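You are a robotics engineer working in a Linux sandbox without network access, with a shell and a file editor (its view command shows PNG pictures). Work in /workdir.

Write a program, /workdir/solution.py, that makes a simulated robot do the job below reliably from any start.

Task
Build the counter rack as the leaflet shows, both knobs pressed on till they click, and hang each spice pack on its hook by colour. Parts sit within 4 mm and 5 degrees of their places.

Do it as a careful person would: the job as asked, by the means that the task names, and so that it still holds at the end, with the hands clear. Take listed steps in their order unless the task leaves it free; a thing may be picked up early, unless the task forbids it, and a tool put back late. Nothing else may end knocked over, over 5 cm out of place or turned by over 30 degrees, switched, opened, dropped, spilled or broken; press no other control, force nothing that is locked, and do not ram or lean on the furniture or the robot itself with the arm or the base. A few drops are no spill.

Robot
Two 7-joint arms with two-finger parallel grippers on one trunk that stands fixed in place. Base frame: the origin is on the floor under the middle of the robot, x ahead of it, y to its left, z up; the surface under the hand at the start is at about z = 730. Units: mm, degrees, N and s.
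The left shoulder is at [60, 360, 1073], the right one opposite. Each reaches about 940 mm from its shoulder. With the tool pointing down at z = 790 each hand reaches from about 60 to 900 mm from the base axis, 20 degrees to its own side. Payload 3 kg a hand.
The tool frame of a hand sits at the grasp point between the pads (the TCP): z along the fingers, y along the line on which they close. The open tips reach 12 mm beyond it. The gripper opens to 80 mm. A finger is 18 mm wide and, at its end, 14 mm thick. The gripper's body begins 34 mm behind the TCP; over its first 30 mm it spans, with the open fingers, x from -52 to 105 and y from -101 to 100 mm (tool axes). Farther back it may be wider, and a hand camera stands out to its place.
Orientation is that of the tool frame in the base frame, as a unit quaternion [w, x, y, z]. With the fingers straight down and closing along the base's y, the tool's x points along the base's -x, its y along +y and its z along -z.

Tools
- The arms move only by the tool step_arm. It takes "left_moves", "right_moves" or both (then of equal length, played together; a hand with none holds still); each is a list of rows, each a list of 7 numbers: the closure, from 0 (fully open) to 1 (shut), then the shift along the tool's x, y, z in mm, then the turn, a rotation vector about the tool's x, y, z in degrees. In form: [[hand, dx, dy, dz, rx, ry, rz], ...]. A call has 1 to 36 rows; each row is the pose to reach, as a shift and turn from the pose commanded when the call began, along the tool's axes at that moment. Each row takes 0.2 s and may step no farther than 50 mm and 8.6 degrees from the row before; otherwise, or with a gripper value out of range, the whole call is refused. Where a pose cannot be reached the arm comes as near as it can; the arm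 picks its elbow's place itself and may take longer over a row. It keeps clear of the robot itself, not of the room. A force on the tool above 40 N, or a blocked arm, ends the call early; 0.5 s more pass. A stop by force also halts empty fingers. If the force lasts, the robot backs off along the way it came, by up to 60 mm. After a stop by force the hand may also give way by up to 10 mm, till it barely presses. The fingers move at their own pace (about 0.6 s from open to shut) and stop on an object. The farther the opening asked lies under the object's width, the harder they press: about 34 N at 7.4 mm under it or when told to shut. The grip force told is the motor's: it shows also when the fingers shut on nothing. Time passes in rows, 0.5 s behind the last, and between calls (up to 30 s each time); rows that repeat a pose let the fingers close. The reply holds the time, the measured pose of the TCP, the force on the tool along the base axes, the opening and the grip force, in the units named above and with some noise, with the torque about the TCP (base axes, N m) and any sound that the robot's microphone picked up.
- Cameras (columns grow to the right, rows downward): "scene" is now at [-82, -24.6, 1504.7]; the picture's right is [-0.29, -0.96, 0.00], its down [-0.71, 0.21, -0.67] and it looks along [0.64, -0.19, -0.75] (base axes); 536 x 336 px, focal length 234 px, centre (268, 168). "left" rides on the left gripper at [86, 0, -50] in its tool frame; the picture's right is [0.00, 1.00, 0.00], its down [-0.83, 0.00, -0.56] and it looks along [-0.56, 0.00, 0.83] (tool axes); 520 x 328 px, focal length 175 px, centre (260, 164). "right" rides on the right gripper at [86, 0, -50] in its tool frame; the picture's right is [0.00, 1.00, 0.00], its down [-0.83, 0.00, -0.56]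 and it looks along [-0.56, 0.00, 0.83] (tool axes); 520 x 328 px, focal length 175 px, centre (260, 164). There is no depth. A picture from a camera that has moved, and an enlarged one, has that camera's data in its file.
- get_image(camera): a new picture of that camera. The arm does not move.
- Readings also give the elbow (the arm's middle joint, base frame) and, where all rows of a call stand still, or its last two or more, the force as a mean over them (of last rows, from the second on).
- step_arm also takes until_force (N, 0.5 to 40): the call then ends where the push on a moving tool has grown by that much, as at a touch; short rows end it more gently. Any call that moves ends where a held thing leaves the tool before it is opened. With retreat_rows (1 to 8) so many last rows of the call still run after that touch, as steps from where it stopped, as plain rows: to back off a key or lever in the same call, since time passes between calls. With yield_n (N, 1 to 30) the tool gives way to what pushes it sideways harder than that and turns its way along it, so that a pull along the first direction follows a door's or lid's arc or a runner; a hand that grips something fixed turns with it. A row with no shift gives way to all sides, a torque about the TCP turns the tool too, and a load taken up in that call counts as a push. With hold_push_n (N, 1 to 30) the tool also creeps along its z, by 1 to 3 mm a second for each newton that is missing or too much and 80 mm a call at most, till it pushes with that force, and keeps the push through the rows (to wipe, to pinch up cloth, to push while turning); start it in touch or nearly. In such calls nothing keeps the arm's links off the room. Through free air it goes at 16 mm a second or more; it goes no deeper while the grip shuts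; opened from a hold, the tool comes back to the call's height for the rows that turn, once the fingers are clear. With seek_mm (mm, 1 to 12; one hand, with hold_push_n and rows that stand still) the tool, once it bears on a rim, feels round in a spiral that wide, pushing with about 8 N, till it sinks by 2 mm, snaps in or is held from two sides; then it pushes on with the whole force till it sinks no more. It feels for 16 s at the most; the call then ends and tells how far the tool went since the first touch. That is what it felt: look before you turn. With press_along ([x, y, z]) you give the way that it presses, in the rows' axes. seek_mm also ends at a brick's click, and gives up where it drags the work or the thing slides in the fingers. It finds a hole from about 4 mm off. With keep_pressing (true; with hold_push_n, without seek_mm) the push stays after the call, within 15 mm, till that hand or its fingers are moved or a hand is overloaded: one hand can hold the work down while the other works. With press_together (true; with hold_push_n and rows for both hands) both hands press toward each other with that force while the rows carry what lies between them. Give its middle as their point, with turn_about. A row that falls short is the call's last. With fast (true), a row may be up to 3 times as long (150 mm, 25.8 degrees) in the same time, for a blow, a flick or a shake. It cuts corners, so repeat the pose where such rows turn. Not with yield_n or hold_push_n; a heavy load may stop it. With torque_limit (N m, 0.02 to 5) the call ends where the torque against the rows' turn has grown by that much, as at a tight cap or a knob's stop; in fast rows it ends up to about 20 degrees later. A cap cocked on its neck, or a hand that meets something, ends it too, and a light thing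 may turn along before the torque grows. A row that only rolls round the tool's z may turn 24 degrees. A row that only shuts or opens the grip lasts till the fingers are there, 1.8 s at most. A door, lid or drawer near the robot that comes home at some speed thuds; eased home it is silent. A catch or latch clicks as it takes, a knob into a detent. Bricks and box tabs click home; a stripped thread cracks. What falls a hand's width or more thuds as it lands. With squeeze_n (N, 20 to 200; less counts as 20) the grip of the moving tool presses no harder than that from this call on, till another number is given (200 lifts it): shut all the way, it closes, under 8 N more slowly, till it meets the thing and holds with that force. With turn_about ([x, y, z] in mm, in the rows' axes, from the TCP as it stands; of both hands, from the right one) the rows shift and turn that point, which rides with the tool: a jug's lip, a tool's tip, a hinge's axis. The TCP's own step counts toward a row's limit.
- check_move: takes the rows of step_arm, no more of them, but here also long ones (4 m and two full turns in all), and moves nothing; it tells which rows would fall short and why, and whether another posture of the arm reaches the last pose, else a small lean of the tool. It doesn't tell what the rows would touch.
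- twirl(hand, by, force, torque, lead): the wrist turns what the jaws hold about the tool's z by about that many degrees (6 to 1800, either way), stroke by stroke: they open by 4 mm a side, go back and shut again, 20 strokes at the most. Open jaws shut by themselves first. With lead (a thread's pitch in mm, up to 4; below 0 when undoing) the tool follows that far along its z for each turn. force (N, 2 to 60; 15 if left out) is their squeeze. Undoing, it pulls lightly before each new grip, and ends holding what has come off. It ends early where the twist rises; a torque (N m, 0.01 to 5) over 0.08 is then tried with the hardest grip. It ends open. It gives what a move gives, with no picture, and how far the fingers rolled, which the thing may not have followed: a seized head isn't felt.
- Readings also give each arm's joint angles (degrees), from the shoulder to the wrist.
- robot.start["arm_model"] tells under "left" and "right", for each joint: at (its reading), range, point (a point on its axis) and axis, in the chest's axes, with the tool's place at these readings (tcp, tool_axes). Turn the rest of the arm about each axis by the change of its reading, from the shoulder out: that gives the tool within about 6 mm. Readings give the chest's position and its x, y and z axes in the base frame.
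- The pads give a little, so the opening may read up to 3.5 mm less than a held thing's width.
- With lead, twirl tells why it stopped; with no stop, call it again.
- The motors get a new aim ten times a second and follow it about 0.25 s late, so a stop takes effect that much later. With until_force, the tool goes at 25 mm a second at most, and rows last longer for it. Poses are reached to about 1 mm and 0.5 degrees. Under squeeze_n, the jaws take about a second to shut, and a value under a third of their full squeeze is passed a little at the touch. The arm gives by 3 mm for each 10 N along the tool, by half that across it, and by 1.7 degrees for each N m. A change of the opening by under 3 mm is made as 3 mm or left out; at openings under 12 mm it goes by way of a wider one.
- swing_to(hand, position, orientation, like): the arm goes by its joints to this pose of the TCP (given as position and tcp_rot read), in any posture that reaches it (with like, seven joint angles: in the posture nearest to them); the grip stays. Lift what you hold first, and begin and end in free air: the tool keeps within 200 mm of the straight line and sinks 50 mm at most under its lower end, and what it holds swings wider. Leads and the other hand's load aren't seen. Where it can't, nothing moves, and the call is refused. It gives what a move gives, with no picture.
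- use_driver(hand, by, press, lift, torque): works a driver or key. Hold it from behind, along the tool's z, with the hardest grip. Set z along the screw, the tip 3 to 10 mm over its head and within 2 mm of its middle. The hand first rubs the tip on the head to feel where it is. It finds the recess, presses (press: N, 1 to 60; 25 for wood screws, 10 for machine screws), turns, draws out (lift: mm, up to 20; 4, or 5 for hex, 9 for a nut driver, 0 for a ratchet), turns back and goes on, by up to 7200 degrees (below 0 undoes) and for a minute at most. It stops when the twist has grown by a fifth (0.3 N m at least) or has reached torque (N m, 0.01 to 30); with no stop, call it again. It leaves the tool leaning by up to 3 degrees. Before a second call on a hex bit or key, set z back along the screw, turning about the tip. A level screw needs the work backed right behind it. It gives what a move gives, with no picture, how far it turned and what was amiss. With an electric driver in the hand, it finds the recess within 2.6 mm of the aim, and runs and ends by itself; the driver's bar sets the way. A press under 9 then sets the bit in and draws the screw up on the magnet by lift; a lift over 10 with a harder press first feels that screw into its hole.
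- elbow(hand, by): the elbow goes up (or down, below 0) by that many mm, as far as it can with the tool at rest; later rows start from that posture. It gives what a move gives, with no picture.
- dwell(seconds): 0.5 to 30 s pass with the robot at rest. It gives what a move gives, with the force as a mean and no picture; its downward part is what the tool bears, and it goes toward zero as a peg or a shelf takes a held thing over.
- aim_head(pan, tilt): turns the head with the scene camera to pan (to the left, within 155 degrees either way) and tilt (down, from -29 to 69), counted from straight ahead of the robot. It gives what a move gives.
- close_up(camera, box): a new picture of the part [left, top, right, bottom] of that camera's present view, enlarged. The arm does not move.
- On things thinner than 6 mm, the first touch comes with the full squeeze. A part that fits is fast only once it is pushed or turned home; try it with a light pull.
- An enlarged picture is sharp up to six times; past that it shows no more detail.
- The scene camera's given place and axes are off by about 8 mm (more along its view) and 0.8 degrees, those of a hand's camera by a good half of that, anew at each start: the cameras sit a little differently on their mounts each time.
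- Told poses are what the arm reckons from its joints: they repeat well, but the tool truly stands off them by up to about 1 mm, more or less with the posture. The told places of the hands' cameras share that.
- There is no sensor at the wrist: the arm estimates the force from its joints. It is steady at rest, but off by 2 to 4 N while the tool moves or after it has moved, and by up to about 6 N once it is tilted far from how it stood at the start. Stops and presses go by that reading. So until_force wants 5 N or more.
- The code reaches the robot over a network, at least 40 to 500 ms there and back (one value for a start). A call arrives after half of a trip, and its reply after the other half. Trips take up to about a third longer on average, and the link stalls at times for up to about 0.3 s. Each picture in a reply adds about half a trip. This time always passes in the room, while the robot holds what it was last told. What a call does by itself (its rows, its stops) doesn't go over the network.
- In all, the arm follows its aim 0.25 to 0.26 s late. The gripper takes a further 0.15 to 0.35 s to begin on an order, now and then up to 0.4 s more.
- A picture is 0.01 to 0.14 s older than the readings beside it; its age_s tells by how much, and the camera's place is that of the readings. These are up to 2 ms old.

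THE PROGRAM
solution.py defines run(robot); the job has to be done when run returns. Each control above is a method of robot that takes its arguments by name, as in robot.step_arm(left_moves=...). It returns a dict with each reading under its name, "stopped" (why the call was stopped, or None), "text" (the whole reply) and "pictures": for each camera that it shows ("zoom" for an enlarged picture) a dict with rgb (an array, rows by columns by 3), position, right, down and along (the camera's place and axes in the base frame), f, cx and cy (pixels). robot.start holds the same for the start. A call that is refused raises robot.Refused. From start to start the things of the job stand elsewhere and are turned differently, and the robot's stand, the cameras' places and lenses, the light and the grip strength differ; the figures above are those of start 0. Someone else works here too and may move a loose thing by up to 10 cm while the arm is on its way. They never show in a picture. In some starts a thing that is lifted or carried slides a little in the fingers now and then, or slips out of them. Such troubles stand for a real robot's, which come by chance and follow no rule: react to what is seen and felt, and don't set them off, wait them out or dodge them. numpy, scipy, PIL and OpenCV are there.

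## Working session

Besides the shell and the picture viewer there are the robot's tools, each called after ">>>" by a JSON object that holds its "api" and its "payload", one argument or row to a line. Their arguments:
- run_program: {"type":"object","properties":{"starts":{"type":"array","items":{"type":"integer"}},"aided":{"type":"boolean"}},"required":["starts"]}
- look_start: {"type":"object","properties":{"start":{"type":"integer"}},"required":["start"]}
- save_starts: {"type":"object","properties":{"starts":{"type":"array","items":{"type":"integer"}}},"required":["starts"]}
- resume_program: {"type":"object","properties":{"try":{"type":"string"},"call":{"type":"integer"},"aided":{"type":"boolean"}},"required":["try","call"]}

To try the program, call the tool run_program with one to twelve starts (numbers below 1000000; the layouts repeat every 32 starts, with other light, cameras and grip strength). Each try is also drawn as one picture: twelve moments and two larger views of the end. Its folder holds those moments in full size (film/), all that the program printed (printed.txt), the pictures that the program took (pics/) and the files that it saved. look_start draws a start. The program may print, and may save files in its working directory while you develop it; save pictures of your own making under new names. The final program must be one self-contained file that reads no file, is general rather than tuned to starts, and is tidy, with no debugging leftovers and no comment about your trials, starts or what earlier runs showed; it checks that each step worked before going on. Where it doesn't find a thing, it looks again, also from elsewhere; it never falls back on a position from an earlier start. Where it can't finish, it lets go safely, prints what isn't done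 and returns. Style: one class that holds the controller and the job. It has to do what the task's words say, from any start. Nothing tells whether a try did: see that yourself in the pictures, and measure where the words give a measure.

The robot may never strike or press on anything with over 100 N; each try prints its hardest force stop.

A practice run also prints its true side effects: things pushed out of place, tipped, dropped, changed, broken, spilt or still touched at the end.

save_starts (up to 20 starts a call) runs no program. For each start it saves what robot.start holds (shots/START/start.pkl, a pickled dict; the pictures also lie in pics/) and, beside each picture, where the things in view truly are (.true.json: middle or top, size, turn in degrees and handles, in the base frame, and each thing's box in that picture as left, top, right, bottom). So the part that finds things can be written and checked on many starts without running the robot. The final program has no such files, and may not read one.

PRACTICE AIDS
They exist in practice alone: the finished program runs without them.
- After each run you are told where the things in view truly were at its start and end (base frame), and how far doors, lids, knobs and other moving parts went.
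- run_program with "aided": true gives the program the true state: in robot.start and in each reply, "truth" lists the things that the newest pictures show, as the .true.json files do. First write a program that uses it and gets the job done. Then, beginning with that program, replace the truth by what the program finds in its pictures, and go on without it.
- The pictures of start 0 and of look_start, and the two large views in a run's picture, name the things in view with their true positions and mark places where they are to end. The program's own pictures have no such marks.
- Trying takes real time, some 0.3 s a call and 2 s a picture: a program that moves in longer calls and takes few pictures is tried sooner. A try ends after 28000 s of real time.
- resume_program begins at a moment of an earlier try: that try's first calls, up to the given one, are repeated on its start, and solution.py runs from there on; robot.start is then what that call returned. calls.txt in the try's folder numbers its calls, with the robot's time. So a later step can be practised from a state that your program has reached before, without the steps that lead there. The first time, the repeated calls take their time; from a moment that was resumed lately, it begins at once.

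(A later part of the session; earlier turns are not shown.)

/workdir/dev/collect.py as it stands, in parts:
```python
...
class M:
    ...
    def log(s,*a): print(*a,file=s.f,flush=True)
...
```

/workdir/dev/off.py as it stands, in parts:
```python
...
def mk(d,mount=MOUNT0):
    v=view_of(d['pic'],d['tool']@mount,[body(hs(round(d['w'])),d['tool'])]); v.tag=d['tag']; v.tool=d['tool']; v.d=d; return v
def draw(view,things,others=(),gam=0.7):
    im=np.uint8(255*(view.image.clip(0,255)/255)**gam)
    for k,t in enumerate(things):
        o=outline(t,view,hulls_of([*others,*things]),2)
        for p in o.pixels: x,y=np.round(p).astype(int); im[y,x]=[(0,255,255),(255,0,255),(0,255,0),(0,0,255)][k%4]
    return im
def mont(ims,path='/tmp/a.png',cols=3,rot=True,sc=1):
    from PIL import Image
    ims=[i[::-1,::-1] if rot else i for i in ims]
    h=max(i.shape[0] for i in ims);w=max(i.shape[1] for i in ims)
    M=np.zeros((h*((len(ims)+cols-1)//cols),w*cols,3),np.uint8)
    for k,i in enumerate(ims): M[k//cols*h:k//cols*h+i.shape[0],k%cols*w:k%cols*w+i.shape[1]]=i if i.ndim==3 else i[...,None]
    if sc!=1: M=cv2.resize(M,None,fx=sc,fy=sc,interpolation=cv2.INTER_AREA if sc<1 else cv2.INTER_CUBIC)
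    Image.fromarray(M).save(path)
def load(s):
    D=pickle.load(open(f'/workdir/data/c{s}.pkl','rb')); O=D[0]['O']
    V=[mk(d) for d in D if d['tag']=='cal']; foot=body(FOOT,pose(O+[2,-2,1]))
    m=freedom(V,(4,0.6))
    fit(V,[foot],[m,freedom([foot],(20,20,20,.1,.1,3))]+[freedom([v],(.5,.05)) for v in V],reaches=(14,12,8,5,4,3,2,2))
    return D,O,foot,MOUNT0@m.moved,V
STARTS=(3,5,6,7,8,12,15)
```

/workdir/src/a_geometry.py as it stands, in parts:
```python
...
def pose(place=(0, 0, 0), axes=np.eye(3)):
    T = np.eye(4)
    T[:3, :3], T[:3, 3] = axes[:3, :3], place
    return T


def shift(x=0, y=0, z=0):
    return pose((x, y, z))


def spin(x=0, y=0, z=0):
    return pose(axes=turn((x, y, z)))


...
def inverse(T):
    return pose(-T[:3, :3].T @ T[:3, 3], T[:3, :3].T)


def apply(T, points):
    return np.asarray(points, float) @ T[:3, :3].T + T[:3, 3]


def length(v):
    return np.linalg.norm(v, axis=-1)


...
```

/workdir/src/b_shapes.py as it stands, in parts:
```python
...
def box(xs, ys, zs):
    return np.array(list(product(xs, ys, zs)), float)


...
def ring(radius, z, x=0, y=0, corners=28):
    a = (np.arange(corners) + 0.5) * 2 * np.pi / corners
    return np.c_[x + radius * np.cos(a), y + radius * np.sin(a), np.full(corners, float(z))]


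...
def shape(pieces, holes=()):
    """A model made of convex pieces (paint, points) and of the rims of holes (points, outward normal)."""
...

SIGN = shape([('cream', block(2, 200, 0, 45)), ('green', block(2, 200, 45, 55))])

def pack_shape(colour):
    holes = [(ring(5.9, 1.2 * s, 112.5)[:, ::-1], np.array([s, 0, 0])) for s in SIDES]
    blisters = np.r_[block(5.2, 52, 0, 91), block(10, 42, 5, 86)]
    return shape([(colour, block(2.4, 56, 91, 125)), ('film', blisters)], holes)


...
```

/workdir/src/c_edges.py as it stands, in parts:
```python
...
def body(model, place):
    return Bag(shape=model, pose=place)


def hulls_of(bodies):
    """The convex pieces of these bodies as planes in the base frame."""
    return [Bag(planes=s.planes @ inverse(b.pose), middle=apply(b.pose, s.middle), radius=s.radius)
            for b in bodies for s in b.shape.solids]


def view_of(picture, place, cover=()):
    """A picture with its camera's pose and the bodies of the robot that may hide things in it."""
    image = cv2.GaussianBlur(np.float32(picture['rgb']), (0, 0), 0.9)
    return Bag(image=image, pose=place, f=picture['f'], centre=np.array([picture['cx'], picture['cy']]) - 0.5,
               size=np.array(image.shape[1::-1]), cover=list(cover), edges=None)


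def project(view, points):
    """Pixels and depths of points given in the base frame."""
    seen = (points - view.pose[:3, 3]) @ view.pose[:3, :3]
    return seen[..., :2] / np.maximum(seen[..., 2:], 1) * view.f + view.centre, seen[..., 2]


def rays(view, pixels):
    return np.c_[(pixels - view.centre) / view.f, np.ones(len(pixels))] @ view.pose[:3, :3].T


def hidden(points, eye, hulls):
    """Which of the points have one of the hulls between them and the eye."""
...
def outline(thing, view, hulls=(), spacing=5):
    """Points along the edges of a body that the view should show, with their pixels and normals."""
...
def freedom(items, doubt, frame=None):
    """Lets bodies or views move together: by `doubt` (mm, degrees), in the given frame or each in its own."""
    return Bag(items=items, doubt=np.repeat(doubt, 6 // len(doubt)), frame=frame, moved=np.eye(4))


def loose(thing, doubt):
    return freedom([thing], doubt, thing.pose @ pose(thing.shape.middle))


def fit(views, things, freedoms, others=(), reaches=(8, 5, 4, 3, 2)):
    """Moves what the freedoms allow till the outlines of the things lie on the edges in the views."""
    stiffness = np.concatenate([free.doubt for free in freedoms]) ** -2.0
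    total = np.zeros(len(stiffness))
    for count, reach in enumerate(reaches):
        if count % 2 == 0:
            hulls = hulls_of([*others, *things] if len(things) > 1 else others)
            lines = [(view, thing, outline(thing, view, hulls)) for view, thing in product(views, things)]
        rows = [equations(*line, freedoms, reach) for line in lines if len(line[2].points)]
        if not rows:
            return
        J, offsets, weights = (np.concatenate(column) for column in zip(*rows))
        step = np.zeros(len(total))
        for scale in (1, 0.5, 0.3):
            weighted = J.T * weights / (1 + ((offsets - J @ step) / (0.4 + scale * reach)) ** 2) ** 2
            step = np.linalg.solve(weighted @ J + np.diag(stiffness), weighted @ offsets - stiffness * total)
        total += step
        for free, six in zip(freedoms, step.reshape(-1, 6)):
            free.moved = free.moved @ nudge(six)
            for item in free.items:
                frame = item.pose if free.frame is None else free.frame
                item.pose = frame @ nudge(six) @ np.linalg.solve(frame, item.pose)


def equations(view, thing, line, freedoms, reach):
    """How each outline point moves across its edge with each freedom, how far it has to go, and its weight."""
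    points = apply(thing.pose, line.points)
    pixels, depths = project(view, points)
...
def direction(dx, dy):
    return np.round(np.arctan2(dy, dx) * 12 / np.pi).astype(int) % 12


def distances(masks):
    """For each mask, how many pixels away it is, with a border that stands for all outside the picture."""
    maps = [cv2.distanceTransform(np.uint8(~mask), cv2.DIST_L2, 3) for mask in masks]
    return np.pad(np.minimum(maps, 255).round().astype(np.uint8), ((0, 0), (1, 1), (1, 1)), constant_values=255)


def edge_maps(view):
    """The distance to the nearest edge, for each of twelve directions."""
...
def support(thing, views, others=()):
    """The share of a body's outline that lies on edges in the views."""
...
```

View /tmp/a.png

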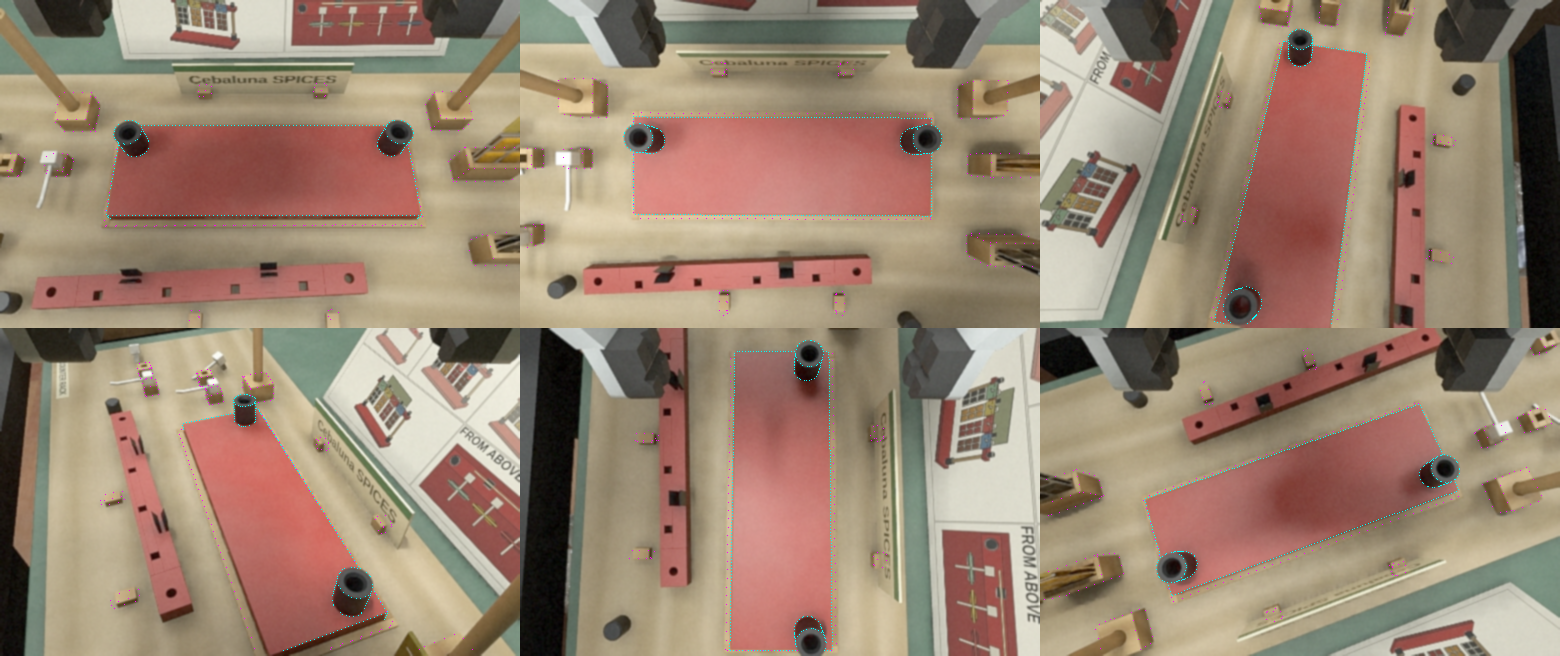

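```bash
cd /workdir && cat > dev/t2.py <<'E'
exec(open('/workdir/dev/off.py').read())
ims=[]
for s in STARTS:
    D,O,foot,M,V=load(s)
    P=[mk(d,M) for d in D if d['tag']=='pre']; H=[mk(d,M) for d in D if d['tag']=='held'][1::2]
    print(s,D[0]['pic']['f'],[d['pic']['f'] for d in D if d['tag']=='held'][:1],[v.d['w'] for v in P],[v.d['w'] for v in H])
    # rectify onto plane x=8.75 of tool
    for v in (P[0],H[0]):
        y,z=np.meshgrid(np.arange(-36,36,.2),np.arange(20,-16,-.2))
        px,_=project(v,apply(v.tool,np.stack([np.full(y.shape,8.75),y,z],-1)))
        im=cv2.remap(v.image,np.float32(px),None,cv2.INTER_LINEAR); im=np.uint8(255*(im/255)**.5)
        im[40,::4]=(0,255,255); im[130,::4]=(0,255,255)
        for k in (1,-1): im[::4,int(round(180+k*v.d['w']*2.5))]=(0,255,255)
        ims.append(im)
mont(ims,cols=4)
E
python dev/t2.py
```

```text
3 202.8 [175.4] [25.1, 40.1, 24.8, 25.4, 40.4, 40.1, 34.8] [1.6, 12.9, 1.9, 1.9, 19.0, 0.0, 15.3]
5 251.2 [175.4] [25.4, 39.8, 25.2, 25.0, 40.0, 40.3] [1.8, 13.1, 2.0, 1.8, 19.3, 19.1]
6 222.9 [175.4] [25.1, 40.2, 25.5, 25.0, 39.9, 40.0, 34.6] [1.6, 12.9, 1.8, 1.8, 19.0, 19.1, 0.0]
7 208.0 [175.4] [25.4, 40.2, 24.7, 25.0, 40.4, 35.5] [1.6, 12.9, 1.8, 1.8, 18.5, 15.3]
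8 206.1 [175.4] [24.8, 39.9, 24.8, 25.1, 40.3, 40.3] [2.0, 13.2, 2.0, 2.0, 19.1, 19.1]
12 234.5 [175.4] [25.4, 39.8, 25.0, 25.0, 40.2, 39.8, 34.7] [2.0, 13.3, 2.0, 2.0, 19.1, 19.1, 15.2]
15 219.7 [175.4] [24.6, 40.3, 25.3, 40.0, 35.2] [1.8, 13.0, 2.0, 0.0, 15.4]
```

View /tmp/a.png

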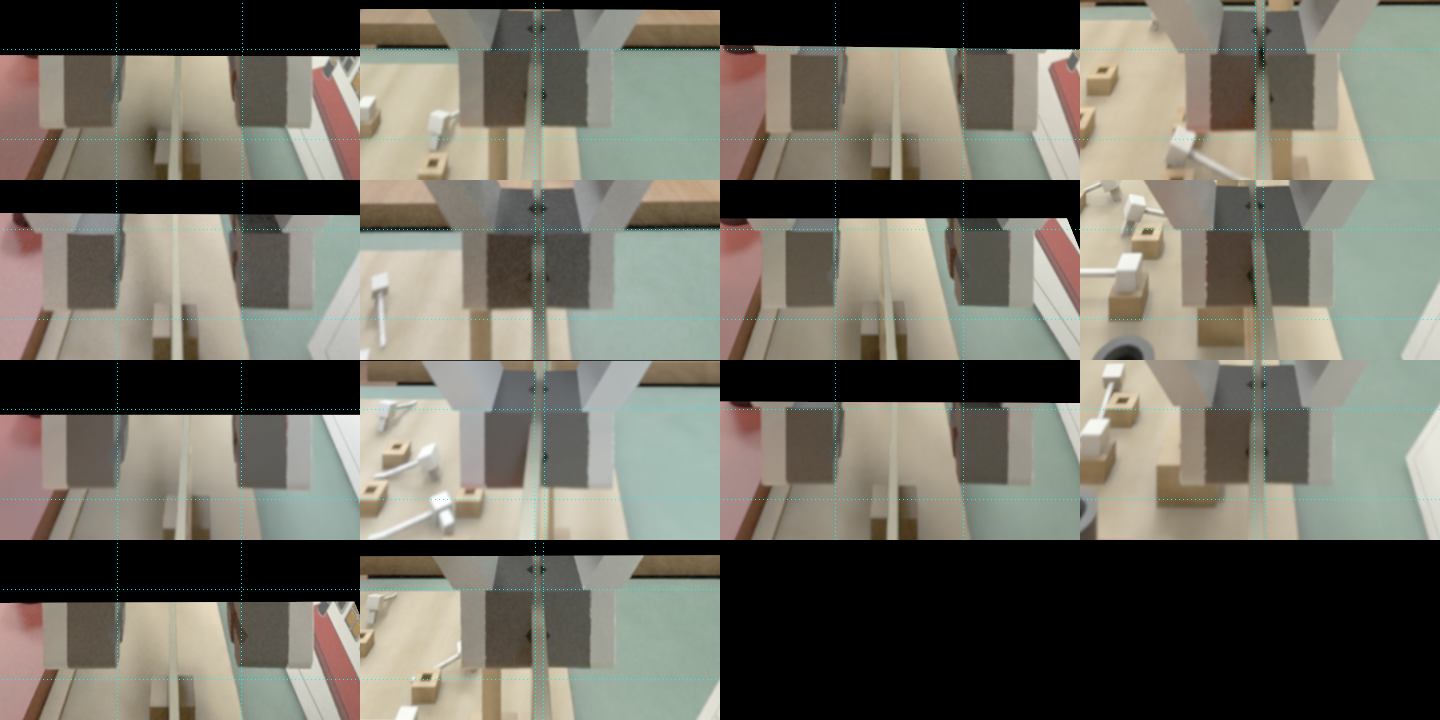

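```bash
cd /workdir && cat > dev/t3.py <<'E'
exec(open('/workdir/dev/off.py').read())
from collections import defaultdict
S=defaultdict(list); PK=pack_shape('red')
rng=np.random.default_rng(0)
for s in STARTS:
    D,O,foot,M,V=load(s); R=foot.pose
    V=[mk(d,M) for d in D if d['tag'] in('cal','A wide','B wide')]
    px,_=project(V[0],apply(R,np.c_[rng.uniform(-220,130,2000),rng.uniform(-300,300,2000),np.zeros(2000)])); px=px[((px>0)&(px<V[0].size-1)).all(1)].astype(int)
    l=np.log(V[0].image[px[:,1],px[:,0]]+6); tint=np.median(l-l[:,1:2],0); print(s,tint,np.exp(np.median(l[:,1])))
    packs=[body(PK,R@shift(x,y,0)) for x,y in PACK_HOLDERS]
    posts=[body(POST,R@shift(72.5,215*k,0)) for k in SIDES]
    B=hulls_of([foot,body(HOLDERS,R),*packs,*posts,body(SIGN,R@shift(107.5))])
    def rnd(x,y,z,n=40): return np.c_[rng.uniform(*x,n),rng.uniform(*y,n),rng.uniform(*z,n)]
    L={'foot':rnd((-45,10),(-150,150),(16,16)),'footside':rnd((-52.5,-52.5),(-150,-60),(8,11)),'board':rnd((60,90),(-150,150),(0,0)),'board2':rnd((-200,100),(380,440),(0,0)),'table':rnd((-200,100),(458,470),(-10,-10)),
       'post':np.r_[rnd((65.4,65.4),(214,216),(40,150)),rnd((65.4,65.4),(-216,-214),(40,150))],'holdertop':rnd((57,61),(200,230),(26,26)),'frame':rnd((-57,-55),(-150,150),(3,3)),'cream':rnd((106.4,106.4),(-95,95),(37,40)),'stripe':rnd((106.4,106.4),(-95,95),(49,51)),'socket':ring(12,46,27.5,140),'label':rnd((-198,-196),(320,420),(0,0))}
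    for n,(x,y) in zip(('green','orange','yellow','blue'),PACK_HOLDERS): L[n]=np.r_[rnd((x-1.3,x-1.3),(y+20,y+24),(97,120)),rnd((x-1.3,x-1.3),(y-24,y-20),(97,120))]; L[n+'cell']=rnd((x-5.1,x-5.1),(y+8,y+16),(68,80))
    for v in V:
        l=np.log(v.image+6); c=l-l[...,1:2]-tint
        g=cv2.resize(np.uint8(v.image[...,1]),None,fx=.25,fy=.25,interpolation=cv2.INTER_AREA); g=cv2.resize(cv2.medianBlur(g,17),tuple(v.size)); c[...,1]=l[...,1]-np.log(g+6.)
        L2={k:apply(R,P) for k,P in L.items()}
        if 'wide' in v.tag:
            L2['knob']=np.array([np.add(t['centre'],[0,0,z]) for t in v.d['truth'] if 'knob' in t['name'] for z in (-5,0,5,9)]).reshape(-1,3)
            L2['hook']=np.array([np.add(t['centre'],[24,0,z]) for t in v.d['truth'] if 'display' in t['name'] and t['tilt']==0 for z in (3,7,14)]).reshape(-1,3)
        for k,P in L2.items():
            px,_=project(v,P); ok=((px>0)&(px<v.size-1)).all(1)&~hidden(P,v.pose[:3,3],B+hulls_of(v.cover)); px=px[ok].round().astype(int)
            S[k]+=list(c[px[:,1],px[:,0]])
for k,x in S.items():
    if x: q=np.percentile(x,[3,15,50,85,97],axis=0); print(f'{k:10}','u',q[:,0],'v',q[:,2],'L',q[:,1])
E
python dev/t3.py
```

```text
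3 [ 0.11  0.   -0.27] 125.82412
5 [ 0.16  0.   -0.3 ] 112.716934
6 [ 0.13  0.   -0.21] 109.53109
7 [ 0.12  0.   -0.26] 124.73232
8 [ 0.09  0.   -0.18] 146.36354
12 [ 0.13  0.   -0.27] 120.69116
15 [ 0.13  0.   -0.27] 112.6233
foot       u [0.39 0.5  0.64 0.74 0.81] v [0.12 0.14 0.16 0.19 0.21] L [-0.19 -0.05 -0.    0.03  0.06]
footside   u [0.25 0.39 0.57 0.79 0.98] v [-0.25 -0.16 -0.08 -0.    0.07] L [-1.33 -1.02 -0.59 -0.36 -0.18]
board      u [-0.03 -0.02 -0.01  0.01  0.17] v [-0.07 -0.03 -0.    0.02  0.03] L [-0.03  0.04  0.13  0.24  0.53]
board2     u [-0.09 -0.04 -0.02 -0.01  0.  ] v [-0.05 -0.03 -0.    0.03  0.14] L [-0.1  -0.03  0.05  0.14  0.27]
table      u [-0.35 -0.33 -0.27 -0.04 -0.02] v [-0.02  0.03  0.1   0.14  0.16] L [-0.11 -0.06  0.    0.18  0.42]
post       u [-0.    0.05  0.14  0.17  0.19] v [-0.33 -0.31 -0.25 -0.09 -0.01] L [-0.56 -0.46 -0.28 -0.05  0.12]
holdertop  u [0.02 0.04 0.05 0.06 0.07] v [-0.16 -0.15 -0.14 -0.08 -0.05] L [0.11 0.14 0.19 0.24 0.28]
frame      u [0.02 0.04 0.06 0.09 0.2 ] v [-0.12 -0.1  -0.07  0.    0.05] L [-0.03  0.05  0.13  0.24  0.46]
cream      u [-0.05 -0.04 -0.03 -0.01  0.02] v [-0.07 -0.04 -0.02 -0.    0.01] L [-0.01  0.06  0.15  0.21  0.27]
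stripe     u [-0.49 -0.41 -0.27 -0.12 -0.07] v [-0.33 -0.28 -0.19 -0.09  0.02] L [-0.58 -0.48 -0.34 -0.07  0.13]
socket     u [-0.15 -0.13 -0.09 -0.04  0.06] v [0.06 0.12 0.23 0.25 0.27] L [-0.78 -0.62 -0.31 -0.12 -0.03]
label      u [-0.1  -0.1  -0.08 -0.06 -0.04] v [0.02 0.04 0.07 0.09 0.1 ] L [0.14 0.19 0.28 0.37 0.49]
green      u [-0.32 -0.31 -0.24 -0.12 -0.01] v [-0.16 -0.07 -0.02  0.03  0.07] L [-0.76 -0.39 -0.13  0.04  0.21]
greencell  u [0.01 0.03 0.05 0.09 0.14] v [-0.18 -0.14 -0.09 -0.05 -0.01] L [-0.89 -0.82 -0.67 -0.45 -0.24]
orange     u [0.12 0.37 0.66 0.72 0.75] v [-0.1  -0.05 -0.01  0.06  0.23] L [-0.81 -0.75 -0.64 -0.3   0.31]
orangecell u [-0.03  0.15  0.35  0.66  0.86] v [-0.28 -0.2  -0.08  0.06  0.08] L [-0.75 -0.67 -0.45 -0.24 -0.13]
yellow     u [0.   0.01 0.03 0.05 0.12] v [-0.74 -0.65 -0.59 -0.44 -0.24] L [-0.65 -0.25 -0.07  0.02  0.18]
yellowcell u [0.18 0.22 0.24 0.26 0.27] v [-1.65 -1.31 -0.83 -0.61 -0.38] L [-0.33 -0.29 -0.23 -0.14 -0.02]
blue       u [-0.47 -0.45 -0.43 -0.35 -0.21] v [0.31 0.42 0.46 0.47 0.48] L [-0.8  -0.69 -0.35 -0.15  0.03]
bluecell   u [0.16 0.21 0.27 0.32 0.4 ] v [-0.29 -0.22 -0.15 -0.09 -0.06] L [-0.72 -0.68 -0.53 -0.38 -0.2 ]
knob       u [-0.16 -0.16 -0.14 -0.12 -0.04] v [0.08 0.22 0.25 0.26 0.27] L [-1.41 -0.98 -0.63 -0.36 -0.21]
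hook       u [-0.14 -0.13 -0.13 -0.12 -0.11] v [0.17 0.19 0.2  0.22 0.24] L [-0.01  0.38  0.47  0.58  0.59]
```

```bash
cd /workdir && cat > src/d_search.py <<'E'
# ---------------------------------------------------------------- searching by colour

def hues(view):
    """Redness and blueness of each pixel, whatever its brightness."""
    red, green, blue = np.log(view.image + 6).transpose(2, 0, 1)
    return red - green, blue - green


def board_tint(view, rack):
    """The hues of the bare board, which stand for the camera's colour cast."""
    pixels = project(view, apply(rack, box(range(-220, 130, 8), range(-440, 440, 8), [0])))[0].astype(int)
    column, row = pixels[((pixels >= 0) & (pixels < view.size)).all(1)].T
    redness, blueness = (hue[row, column] for hue in hues(view))
    return np.median(redness[redness < 0.35]), np.median(blueness[redness < 0.35])


def paints_in(view, tint):
    """For each paint of the kit, the pixels that may show it."""
    red, blue = (hue - cast for hue, cast in zip(hues(view), tint))
    plain = (np.abs(red + 0.01) < 0.08) & (np.abs(blue) < 0.11)
    weight, value = np.float32(plain) + 1e-3, view.image.max(2) + 6
    light = value * cv2.blur(weight, (81, 81)) / cv2.blur(value * weight, (81, 81))
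    grey = (np.abs(red + 0.125) < 0.08) & (np.abs(blue - 0.22) < 0.115)
    return dict(red=(red + 0.5 * blue > 0.3) & (red > 0.28),
                green=(red < -0.17) & (blue < 0.06),
                yellow=(blue < -0.4) & (red < 0.14),
                blue=(red < -0.23) & (blue > 0.3),
                wood=(np.abs(red - 0.15) < 0.11) & (np.abs(blue + 0.27) < 0.15),
                white=grey & (light > 0.72),
                black=grey & (light < 0.72) | (light < 0.42) & (red < 0.28),
                cream=plain | grey,
                film=(~plain | (light < 0.65)) & (red > -0.2))


def shadow(view, solids, place):
    """The pixels that these convex pieces cover."""
    mask = np.zeros(view.image.shape[:2], np.uint8)
    for piece in solids:
        pixels, depths = project(view, apply(place, piece.corners))
        if depths.min() > 5:
            cv2.fillConvexPoly(mask, cv2.convexHull(np.int32(pixels.clip(-9999, 9999).round())), 1)
    return cv2.dilate(mask, np.ones((5, 5))) > 0


def colour_probe(model, view, known):
    """What `misfit` needs to match a model's marks with the paint that the known bodies don't account for."""
    paints, layers = np.unique(model.paints, return_inverse=True)
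    blind = np.zeros(view.image.shape[:2], bool)
    for thing in view.cover:
        blind |= shadow(view, thing.shape.solids, thing.pose)
    masks = [view.paints[paint] & ~blind for paint in paints]
    for thing in known:
        covered = shadow(view, thing.shape.solids, thing.pose)
        blind |= covered
        for paint, mask in zip(paints, masks):
            if paint in thing.shape.paints or 'film' in (paint, *thing.shape.paints):
                mask &= ~covered
    return Bag(view=view, points=model.marks, layers=layers, masks=masks, maps=distances(masks),
               ceiling=np.pad(np.where(blind, 0.5, 1), 1, constant_values=0.5))


def edge_probe(thing, view, hulls):
    """What `misfit` needs to match a body's present outline with edges that run the same way."""
    line = outline(thing, view, hulls, spacing=9)
    return Bag(view=view, points=line.points, layers=direction(*line.normals.T), maps=edge_maps(view),
               ceiling=np.pad(np.ones(view.image.shape[:2]), 1, constant_values=0.6))


def misfit(places, probes, reach):
    """For each of many poses, how far the probes' points lie from what they seek: 0 on it, 1 out of reach."""
    costs = []
    for probe in probes:
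        view = probe.view
        seen = np.float32(inverse(view.pose) @ places)[:, :3].reshape(-1, 4)
        seen = (seen[:, :3] @ np.float32(probe.points.T) + seen[:, 3:]).reshape(len(places), 3, -1)
        scale = seen[:, 2].clip(10) / view.f
        column, row = ((seen[:, k] / scale + view.centre[k] + 1.5).clip(0, view.size[k] + 1).astype(int)
                       for k in (0, 1))
        costs.append(np.minimum(probe.maps[probe.layers, row, column] * scale / reach, probe.ceiling[row, column]))
    return np.hstack(costs).mean(1)


def nudges(sixes):
    T = np.tile(np.eye(4), (len(sixes), 1, 1))
    T[:, :3, :3], T[:, :3, 3] = Rotation.from_rotvec(sixes[:, 3:], degrees=True).as_matrix(), sixes[:, :3]
    return T


def climb(places, cost, pivot, steps, trials, dice):
    """Improves each pose by random steps about a pivot given in its own frame; gives the poses and their costs."""
    for _ in range(4):
        sixes = dice.normal(size=(trials, 6)) * steps * (dice.random((trials, 6)) < 0.6)
        sixes[0] = 0
        tried = places[:, None] @ (pivot @ nudges(sixes) @ inverse(pivot))
        costs = cost(tried.reshape(-1, 4, 4)).reshape(len(places), trials)
        places = tried[np.arange(len(places)), costs.argmin(1)]
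    return places, costs.min(1)


def distinct(kind, places, costs, count):
    """The best of the poses, leaving out those that are much like a better one."""
    keys = np.c_[(places @ np.r_[kind.shape.middle, 1])[:, :3] / (6 + kind.shape.radius / 5),
                 places[:, :3, 2] * 2.5, places[:, :3, 0] * 2.5 * (kind.symmetry == 360)]
    left, chosen = np.argsort(costs), []
    while len(left) and len(chosen) < count:
        chosen.append(left[0])
        left = left[length(keys[left] - keys[left[0]]) > 1]
    return places[chosen], costs[chosen]


def guesses(kind, probe, floor, dice, count=4000):
    """Random poses on the floor that put some mark of the part on a pixel of its main paint."""
    model = kind.shape
    main = np.flatnonzero(model.paints == model.solids[0].paint)
    mask = probe.masks[probe.layers[main[0]]]
    row, column = np.nonzero(mask)
    if len(row) < 8:
        return np.zeros((0, 4, 4))
    odds = 1 / (cv2.blur(np.float32(mask), (41, 41))[row, column] + 0.05)
    picked = dice.choice(len(row), count, p=odds / odds.sum())
    ways = rays(probe.view, np.c_[column[picked], row[picked]])
    yaws = nudges(dice.uniform(-180, 180, (count, 6)) * [0, 0, 0, 0, 0, 1])
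    leans = nudges(dice.normal(size=(count, 6)) * [0, 0, 0, 1, 1, 0] * dice.choice([0, 10, 40], (count, 1)))
    places = yaws @ dice.choice(kind.lies, count) @ leans
    marks = places[:, :3, :3] @ model.marks.T
    mark = marks[np.arange(count), :, dice.choice(main, count)]
    eye, height = probe.view.pose[:3, 3], floor + dice.exponential(6, count) + mark[:, 2] - marks[:, 2].min(1)
    places[:, :3, 3] = eye + ways * ((height - eye[2]) / np.minimum(ways[:, 2], -0.01))[:, None] - mark
    return places


def search(kind, views, known, spot, radius, floor, dice, keep=6):
    """Bodies of this kind that may lie near the spot, the one with the best `score` first."""
    model = kind.shape
    probes = [colour_probe(model, view, known) for view in views]

    def cost(places):
        lowest = (places[:, 2, :3] @ model.marks.T).min(1) + places[:, 2, 3] - floor
        away = length((places @ np.r_[model.middle, 1])[:, :2] - spot[:2]) > radius
        return misfit(places, probes, reach) + away + (-8 - lowest).clip(0) / 50 + (lowest - 18).clip(0) / 400

    places, reach = np.concatenate([guesses(kind, probe, floor, dice) for probe in probes]), 6 + model.radius / 5
    if not len(places):
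        return []
    costs = cost(places)
    arms = np.sqrt(model.marks.var(0).sum() - model.marks.var(0))
    for reach, count in ((reach, 100), (reach / 2, 50), (3, 25), (1.5, 3 * keep)):
        places, costs = distinct(kind, places, costs, count)
        steps = reach / 2 * np.r_[1, 1, 1, 57 / np.maximum(arms, reach)]
        places, costs = climb(places, cost, pose(model.middle), steps, 1500 // count, dice)
    found = []
    for place, cost_there in zip(*distinct(kind, places, costs, keep)):
        if cost_there < 0.47:
            thing = body(model, place)
            fit(views, [thing], [loose(thing, (3, 6)), *slack(views)], known, reaches=(6, 4, 3, 2))
            thing.score = support(thing, views, known) - cost_there
            found.append(thing)
    return sorted(found, key=lambda thing: -thing.score)


E
sed -i "s/SIGN = shape(\[('cream', block(2, 200, 0, 45)), ('green', block(2, 200, 45, 55))\])/SIGN = shape([('green', block(2, 200, 45, 55)), ('cream', block(2, 200, 0, 45))])/" src/b_shapes.py
cat > dev/t4.py <<'E'
exec(open('/workdir/dev/off.py').read())
ims=[]
COL=dict(film=(90,60,90),red=(255,0,0),wood=(200,130,0),green=(0,255,0),yellow=(255,255,0),blue=(0,100,255),white=(255,255,255),black=(0,0,0))
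for s,tags in ((3,['A wide','B wide','C wide']),(5,['A display hook 1','B wide','B post knob']),(8,['A wide','B wide','C wide']),(12,['C wide','B hook rail','A display hook 0'])):
    D,O,foot,M,V=load(s); tint=board_tint(V[0],foot.pose); print(tint)
    for tag in tags:
        v=mk([d for d in D if d['tag'].startswith(tag)][0],M); P=paints_in(v,tint); im=np.full(v.image.shape,128,np.uint8)
        for k,c in COL.items(): im[P[k]]=c
        ims.append(im)
mont(ims)
E
python dev/t4.py
```

```text
(np.float32(0.101276875), np.float32(-0.28682518))
(np.float32(0.15549326), np.float32(-0.31346655))
(np.float32(0.08074713), np.float32(-0.19830418))
(np.float32(0.12607098), np.float32(-0.27731323))
```

View /tmp/a.png

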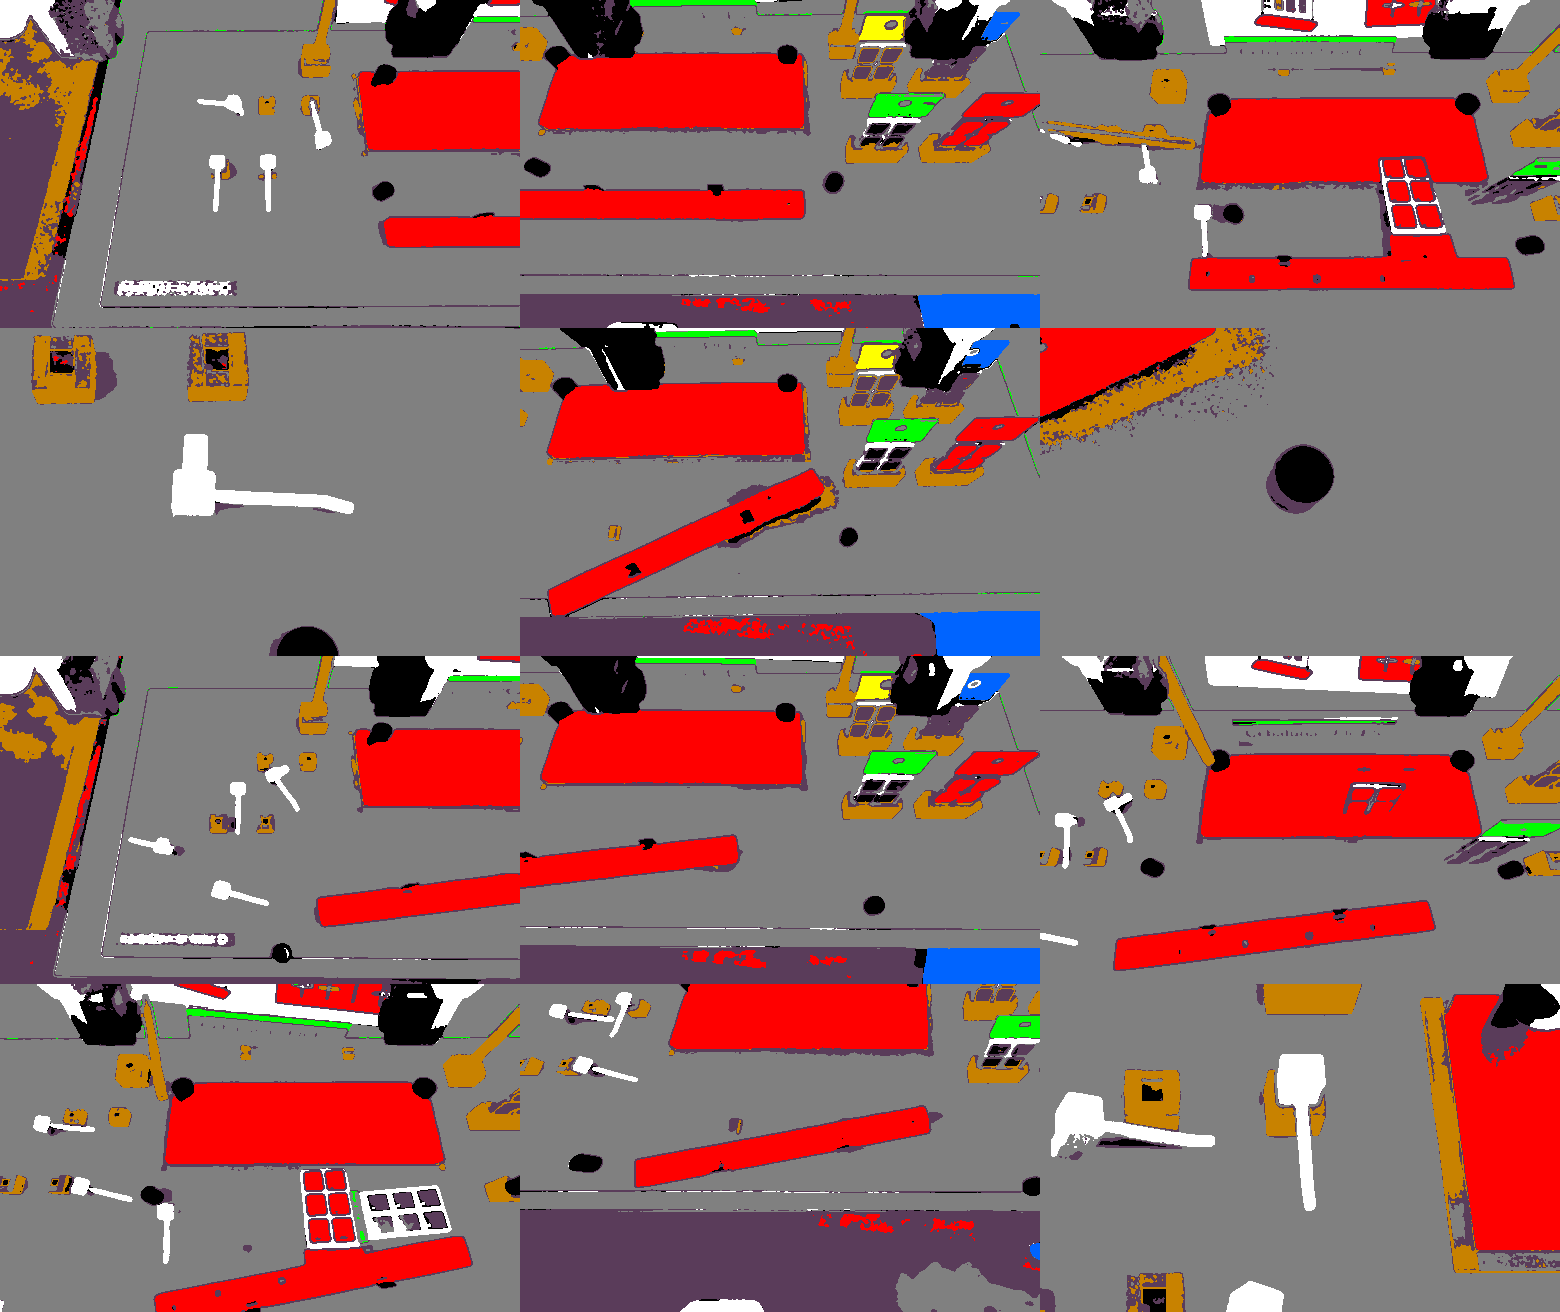

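```bash
cd /workdir && python - <<'E'
s=open('src/c_edges.py').read()
s=s.replace('''def view_of(picture, place, cover=()):
    """A picture with its camera's pose and the bodies of the robot that may hide things in it."""''','''def view_of(picture, place, cover, doubt=(0.5, 0.05)):
    """A picture with its camera's pose, the doubt about that, and the robot's bodies that may hide things in it."""''')
s=s.replace("cover=list(cover), edges=None)","cover=cover, doubt=doubt, edges=None)")
s=s.replace('''    """Moves what the freedoms allow till the outlines of the things lie on the edges in the views."""
''','''    """Moves what the freedoms allow till the things' outlines lie on edges; gives the first thing's support."""
    told = [view.pose for view in views]
    freedoms = freedoms + [freedom([view], view.doubt) for view in views]
''')
s=s.replace('''        if not rows:
            return
''','''        if not rows:
            break
''')
s=s.replace('''np.linalg.solve(frame, item.pose)
''','''np.linalg.solve(frame, item.pose)
    share = support(things[0], views, [*others, *things[1:]])
    for view, place in zip(views, told):
        view.pose = place
    return share
''')
open('src/c_edges.py','w').write(s)
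s=open('src/d_search.py').read()
s=s.replace('''            fit(views, [thing], [loose(thing, (3, 6)), *slack(views)], known, reaches=(6, 4, 3, 2))
            thing.score = support(thing, views, known) - cost_there
''','''            thing.score = fit(views, [thing], [loose(thing, (3, 6))], known, reaches=(6, 4, 3, 2))
            thing.score -= cost(thing.pose[None])[0]
''')
s=s.replace("    found = []\n","    found, reach = [], 3\n")
s=s.replace("(light < 0.42) & (red < 0.28)","(light < 0.5)")
open('src/d_search.py','w').write(s)
s=open('dev/off.py').read()
s=s.replace("+[freedom([v],(.5,.05)) for v in V]","")
open('dev/off.py','w').write(s)
E
cat > dev/t5.py <<'E'
exec(open('/workdir/dev/off.py').read())
I=np.eye(4)
def K(shape,sym,*l): return Bag(shape=shape,symmetry=sym,lies=np.array([I,I,*l]))
pl=[spin(y=90),spin(y=45),spin(x=90)]
KS={'hook rail':K(RAIL,360,spin(y=25),spin(y=-25),spin(y=90),spin(y=-90),spin(y=180)),'pepper pack':K(pack_shape('green'),180,*pl),'turmeric pack':K(pack_shape('yellow'),180,*pl),'chilli pack':K(pack_shape('red'),180,*pl),'cinnamon pack':K(pack_shape('blue'),180,*pl),
'card sign':K(SIGN,180,spin(y=45),spin(y=90)),'rack post':K(POST,1,spin(y=90),spin(y=90)),'post knob':K(KNOB,1,spin(y=90),spin(y=180)),'display hook':K(HOOK,360,spin(y=-22),spin(y=-22),spin(x=90),spin(x=-90),spin(x=180))}
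dice=np.random.default_rng(0); ims=[]
for s in STARTS:
    D,O,foot,M,V=load(s); tint=board_tint(V[0],foot.pose); known=[foot,body(HOLDERS,foot.pose)]
    for z,C in (('B',[-100,-130,0]),('A',[-70,290,0]),('C',[-30,50,0])):
        V=[mk(d,M) for d in D if d['tag']==z+' wide']
        if len(V)<2: print(s,z,'few views'); continue
        if z=='C': known=known[:2]
        for v in V: v.paints=paints_in(v,tint)
        T={(t['name'],*t['centre']):t for v in V for t in v.d['truth']}.values(); line=f'{s}{z}{len(V)} '; t0=time.time()
        for name,k in KS.items():
            tt=[t for t in T if t['name']==name and length((t['centre']-O-C)[:2])<230]
            for n in range(len(tt)+1):
                f=search(k,V,known,O+C,240,O[2],dice)
                if not f:
                    if n<len(tt): line+=f'{name.split()[name[-4:]!="pack"][:4]} - | '
                    break
                c=apply(f[0].pose,k.shape.corners); c=(c.min(0)+c.max(0))/2
                e=min([length(c-t['centre']) for t in T if t['name']==name]+[999])
                line+=f'{name.split()[name[-4:]!="pack"][:4]} {f[0].score:.2f} e{e:.0f} | '
                if f[0].score<0.3: break
                known.append(f[0])
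        print(line,round(time.time()-t0))
        if z=='C' or s in (5,): ims.append(draw(V[0],known[2:],known[:2]))
mont(ims)
E
python dev/t5.py
```

```text
3B3 rail 0.69 e0 | rail 0.16 e317 | pepp -0.02 e255 | turm 0.20 e20 | chil 0.12 e315 | cinn 0.02 e300 | sign 0.19 e281 | post 0.54 e14 | knob 0.73 e1 | knob 0.21 e62 | hook 0.15 e386 |  5
3A2 pepp 0.09 e718 | chil 0.34 e800 | sign 0.11 e345 | post 0.49 e360 | post 0.15 e277 | knob 0.30 e356 | knob 0.21 e348 | hook 0.25 e172 |  2
3C3 rail 0.47 e1 | rail 0.06 e293 | pepp 0.14 e325 | chil 0.40 e269 | chil 0.11 e263 | cinn 0.19 e412 | sign 0.71 e6 | sign 0.47 e296 | post 0.32 e49 | post -0.19 e45 | knob 0.02 e176 | hook 0.16 e226 |  5
5B3 rail 0.65 e2 | rail 0.03 e305 | pepp 0.08 e255 | turm 0.29 e4 | chil 0.09 e295 | cinn 0.01 e331 | sign 0.42 e74 | post 0.54 e16 | post -0.11 e221 | knob 0.69 e2 | knob 0.12 e83 | hook 0.35 e319 |  5
5A2 pepp 0.21 e724 | chil 0.33 e813 | sign 0.15 e346 | post 0.36 e315 | post 0.25 e95 | knob 0.21 e332 | hook 0.76 e11 | hook 0.71 e1 | hook 0.66 e17 | hook 0.55 e10 | hook 0.53 e145 |  3
5C3 rail 0.42 e6 | rail -0.12 e313 | pepp 0.12 e481 | turm 0.14 e361 | chil 0.39 e258 | chil 0.88 e1 | cinn 0.03 e393 | sign 0.39 e19 | sign 0.23 e203 | post 0.54 e1 | post -0.08 e130 | knob 0.20 e239 | hook 0.09 e299 |  6
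6B3 rail 0.61 e3 | rail -0.05 e270 | pepp 0.06 e189 | turm 0.19 e10 | chil 0.14 e261 | cinn 0.07 e303 | sign 0.23 e74 | post 0.52 e9 | knob 0.47 e2 | knob 0.08 e149 | hook 0.35 e358 |  5
6A2 pepp 0.16 e733 | turm -0.01 e759 | chil 0.28 e814 | cinn -0.04 e554 | sign 0.01 e234 | post 0.51 e331 | post 0.38 e263 | knob 0.25 e310 | hook 0.68 e12 | hook 0.64 e4 | hook 0.61 e11 | hook 0.58 e13 | hook 0.39 e109 |  4
6C3 rail 0.68 e3 | rail -0.09 e155 | pepp 0.32 e242 | pepp 0.13 e301 | chil 0.33 e193 | chil 0.10 e239 | cinn 0.04 e373 | sign 0.35 e214 | sign 0.35 e328 | post 0.43 e12 | post -0.12 e72 | knob 0.32 e202 | knob 0.33 e178 | knob 0.20 e153 | hook 0.12 e273 |  7
7B3 rail 0.71 e3 | rail 0.29 e268 | pepp 0.01 e218 | turm 0.29 e6 | chil 0.10 e287 | cinn 0.04 e413 | sign 0.26 e288 | post 0.50 e8 | knob 0.81 e2 | knob 0.12 e150 | hook -0.03 e440 |  5
7A2 pepp 0.12 e721 | chil 0.27 e792 | sign 0.12 e208 | post 0.44 e331 | post 0.31 e111 | knob 0.24 e284 | hook 0.77 e2 | hook 0.71 e12 | hook 0.66 e13 | hook 0.71 e2 | hook 0.21 e122 |  3
7C2 rail 0.29 e5 | pepp 0.34 e354 | chil 0.35 e48 | chil 0.38 e315 | cinn 0.41 e445 | sign 0.27 e83 | post 0.30 e7 | post 0.25 e53 | knob 0.48 e2 | knob -0.02 e191 | hook 0.07 e247 |  3
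8B3 rail 0.28 e5 | pepp 0.12 e248 | turm 0.10 e18 | chil 0.27 e342 | cinn 0.08 e331 | sign 0.25 e91 | post 0.54 e7 | knob 0.63 e1 | knob 0.07 e122 | hook 0.06 e379 |  4
8A2 rail 0.28 e3 | pepp 0.01 e755 | chil 0.34 e502 | sign 0.21 e343 | post 0.47 e337 | post 0.00 e309 | knob 0.22 e286 | hook 0.71 e14 | hook 0.73 e9 | hook 0.69 e12 | hook 0.38 e16 | hook 0.22 e74 |  3
8C3 rail 0.62 e1 | rail 0.23 e327 | pepp 0.12 e332 | chil 0.37 e217 | chil 0.06 e226 | cinn 0.28 e466 | sign 0.34 e63 | sign 0.38 e156 | post 0.55 e37 | post -0.22 e74 | knob 0.09 e222 | hook 0.40 e266 | hook 0.12 e237 |  4
12B3 rail 0.67 e3 | rail 0.33 e292 | pepp -0.02 e180 | turm 0.18 e18 | chil 0.09 e315 | cinn 0.09 e274 | sign 0.31 e102 | post 0.49 e8 | knob 0.80 e2 | knob 0.07 e136 | hook 0.42 e391 |  5
12A2 pepp 0.15 e750 | chil 0.35 e823 | sign -0.01 e260 | post 0.34 e316 | post 0.26 e346 | knob 0.12 e371 | hook 0.83 e14 | hook 0.78 e16 | hook 0.73 e4 | hook 0.47 e82 | hook 0.41 e86 |  3
12C3 rail 0.38 e5 | rail 0.05 e326 | pepp 0.17 e293 | chil 0.30 e314 | cinn 0.31 e441 | sign 0.69 e16 | sign 0.25 e24 | post 0.45 e3 | post -0.12 e47 | knob 0.15 e231 | hook 0.48 e347 | hook 0.44 e244 | hook 0.48 e13 |  5
15B2 rail 0.42 e329 | rail 0.51 e4 | pepp 0.41 e281 | pepp 0.36 e244 | turm 0.20 e20 | chil 0.19 e280 | cinn 0.22 e307 | sign 0.39 e93 | post 0.40 e71 | post 0.37 e18 | knob 0.53 e78 | knob 0.37 e129 | hook 0.10 e481 |  3
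15A2 pepp 0.21 e705 | chil 0.28 e826 | sign 0.15 e344 | post 0.51 e342 | post 0.23 e257 | knob 0.32 e261 | knob 0.23 e278 | hook 0.68 e2 | hook 0.72 e11 | hook 0.74 e1 | hook 0.57 e10 | hook 0.24 e132 |  3
15C2 rail 0.44 e2 | rail 0.10 e288 | pepp 0.30 e310 | chil 0.28 e265 | cinn 0.04 e336 | sign 0.34 e255 | sign 0.29 e235 | post 0.42 e32 | knob 0.16 e242 | hook 0.37 e251 | hook 0.36 e355 |  3
```

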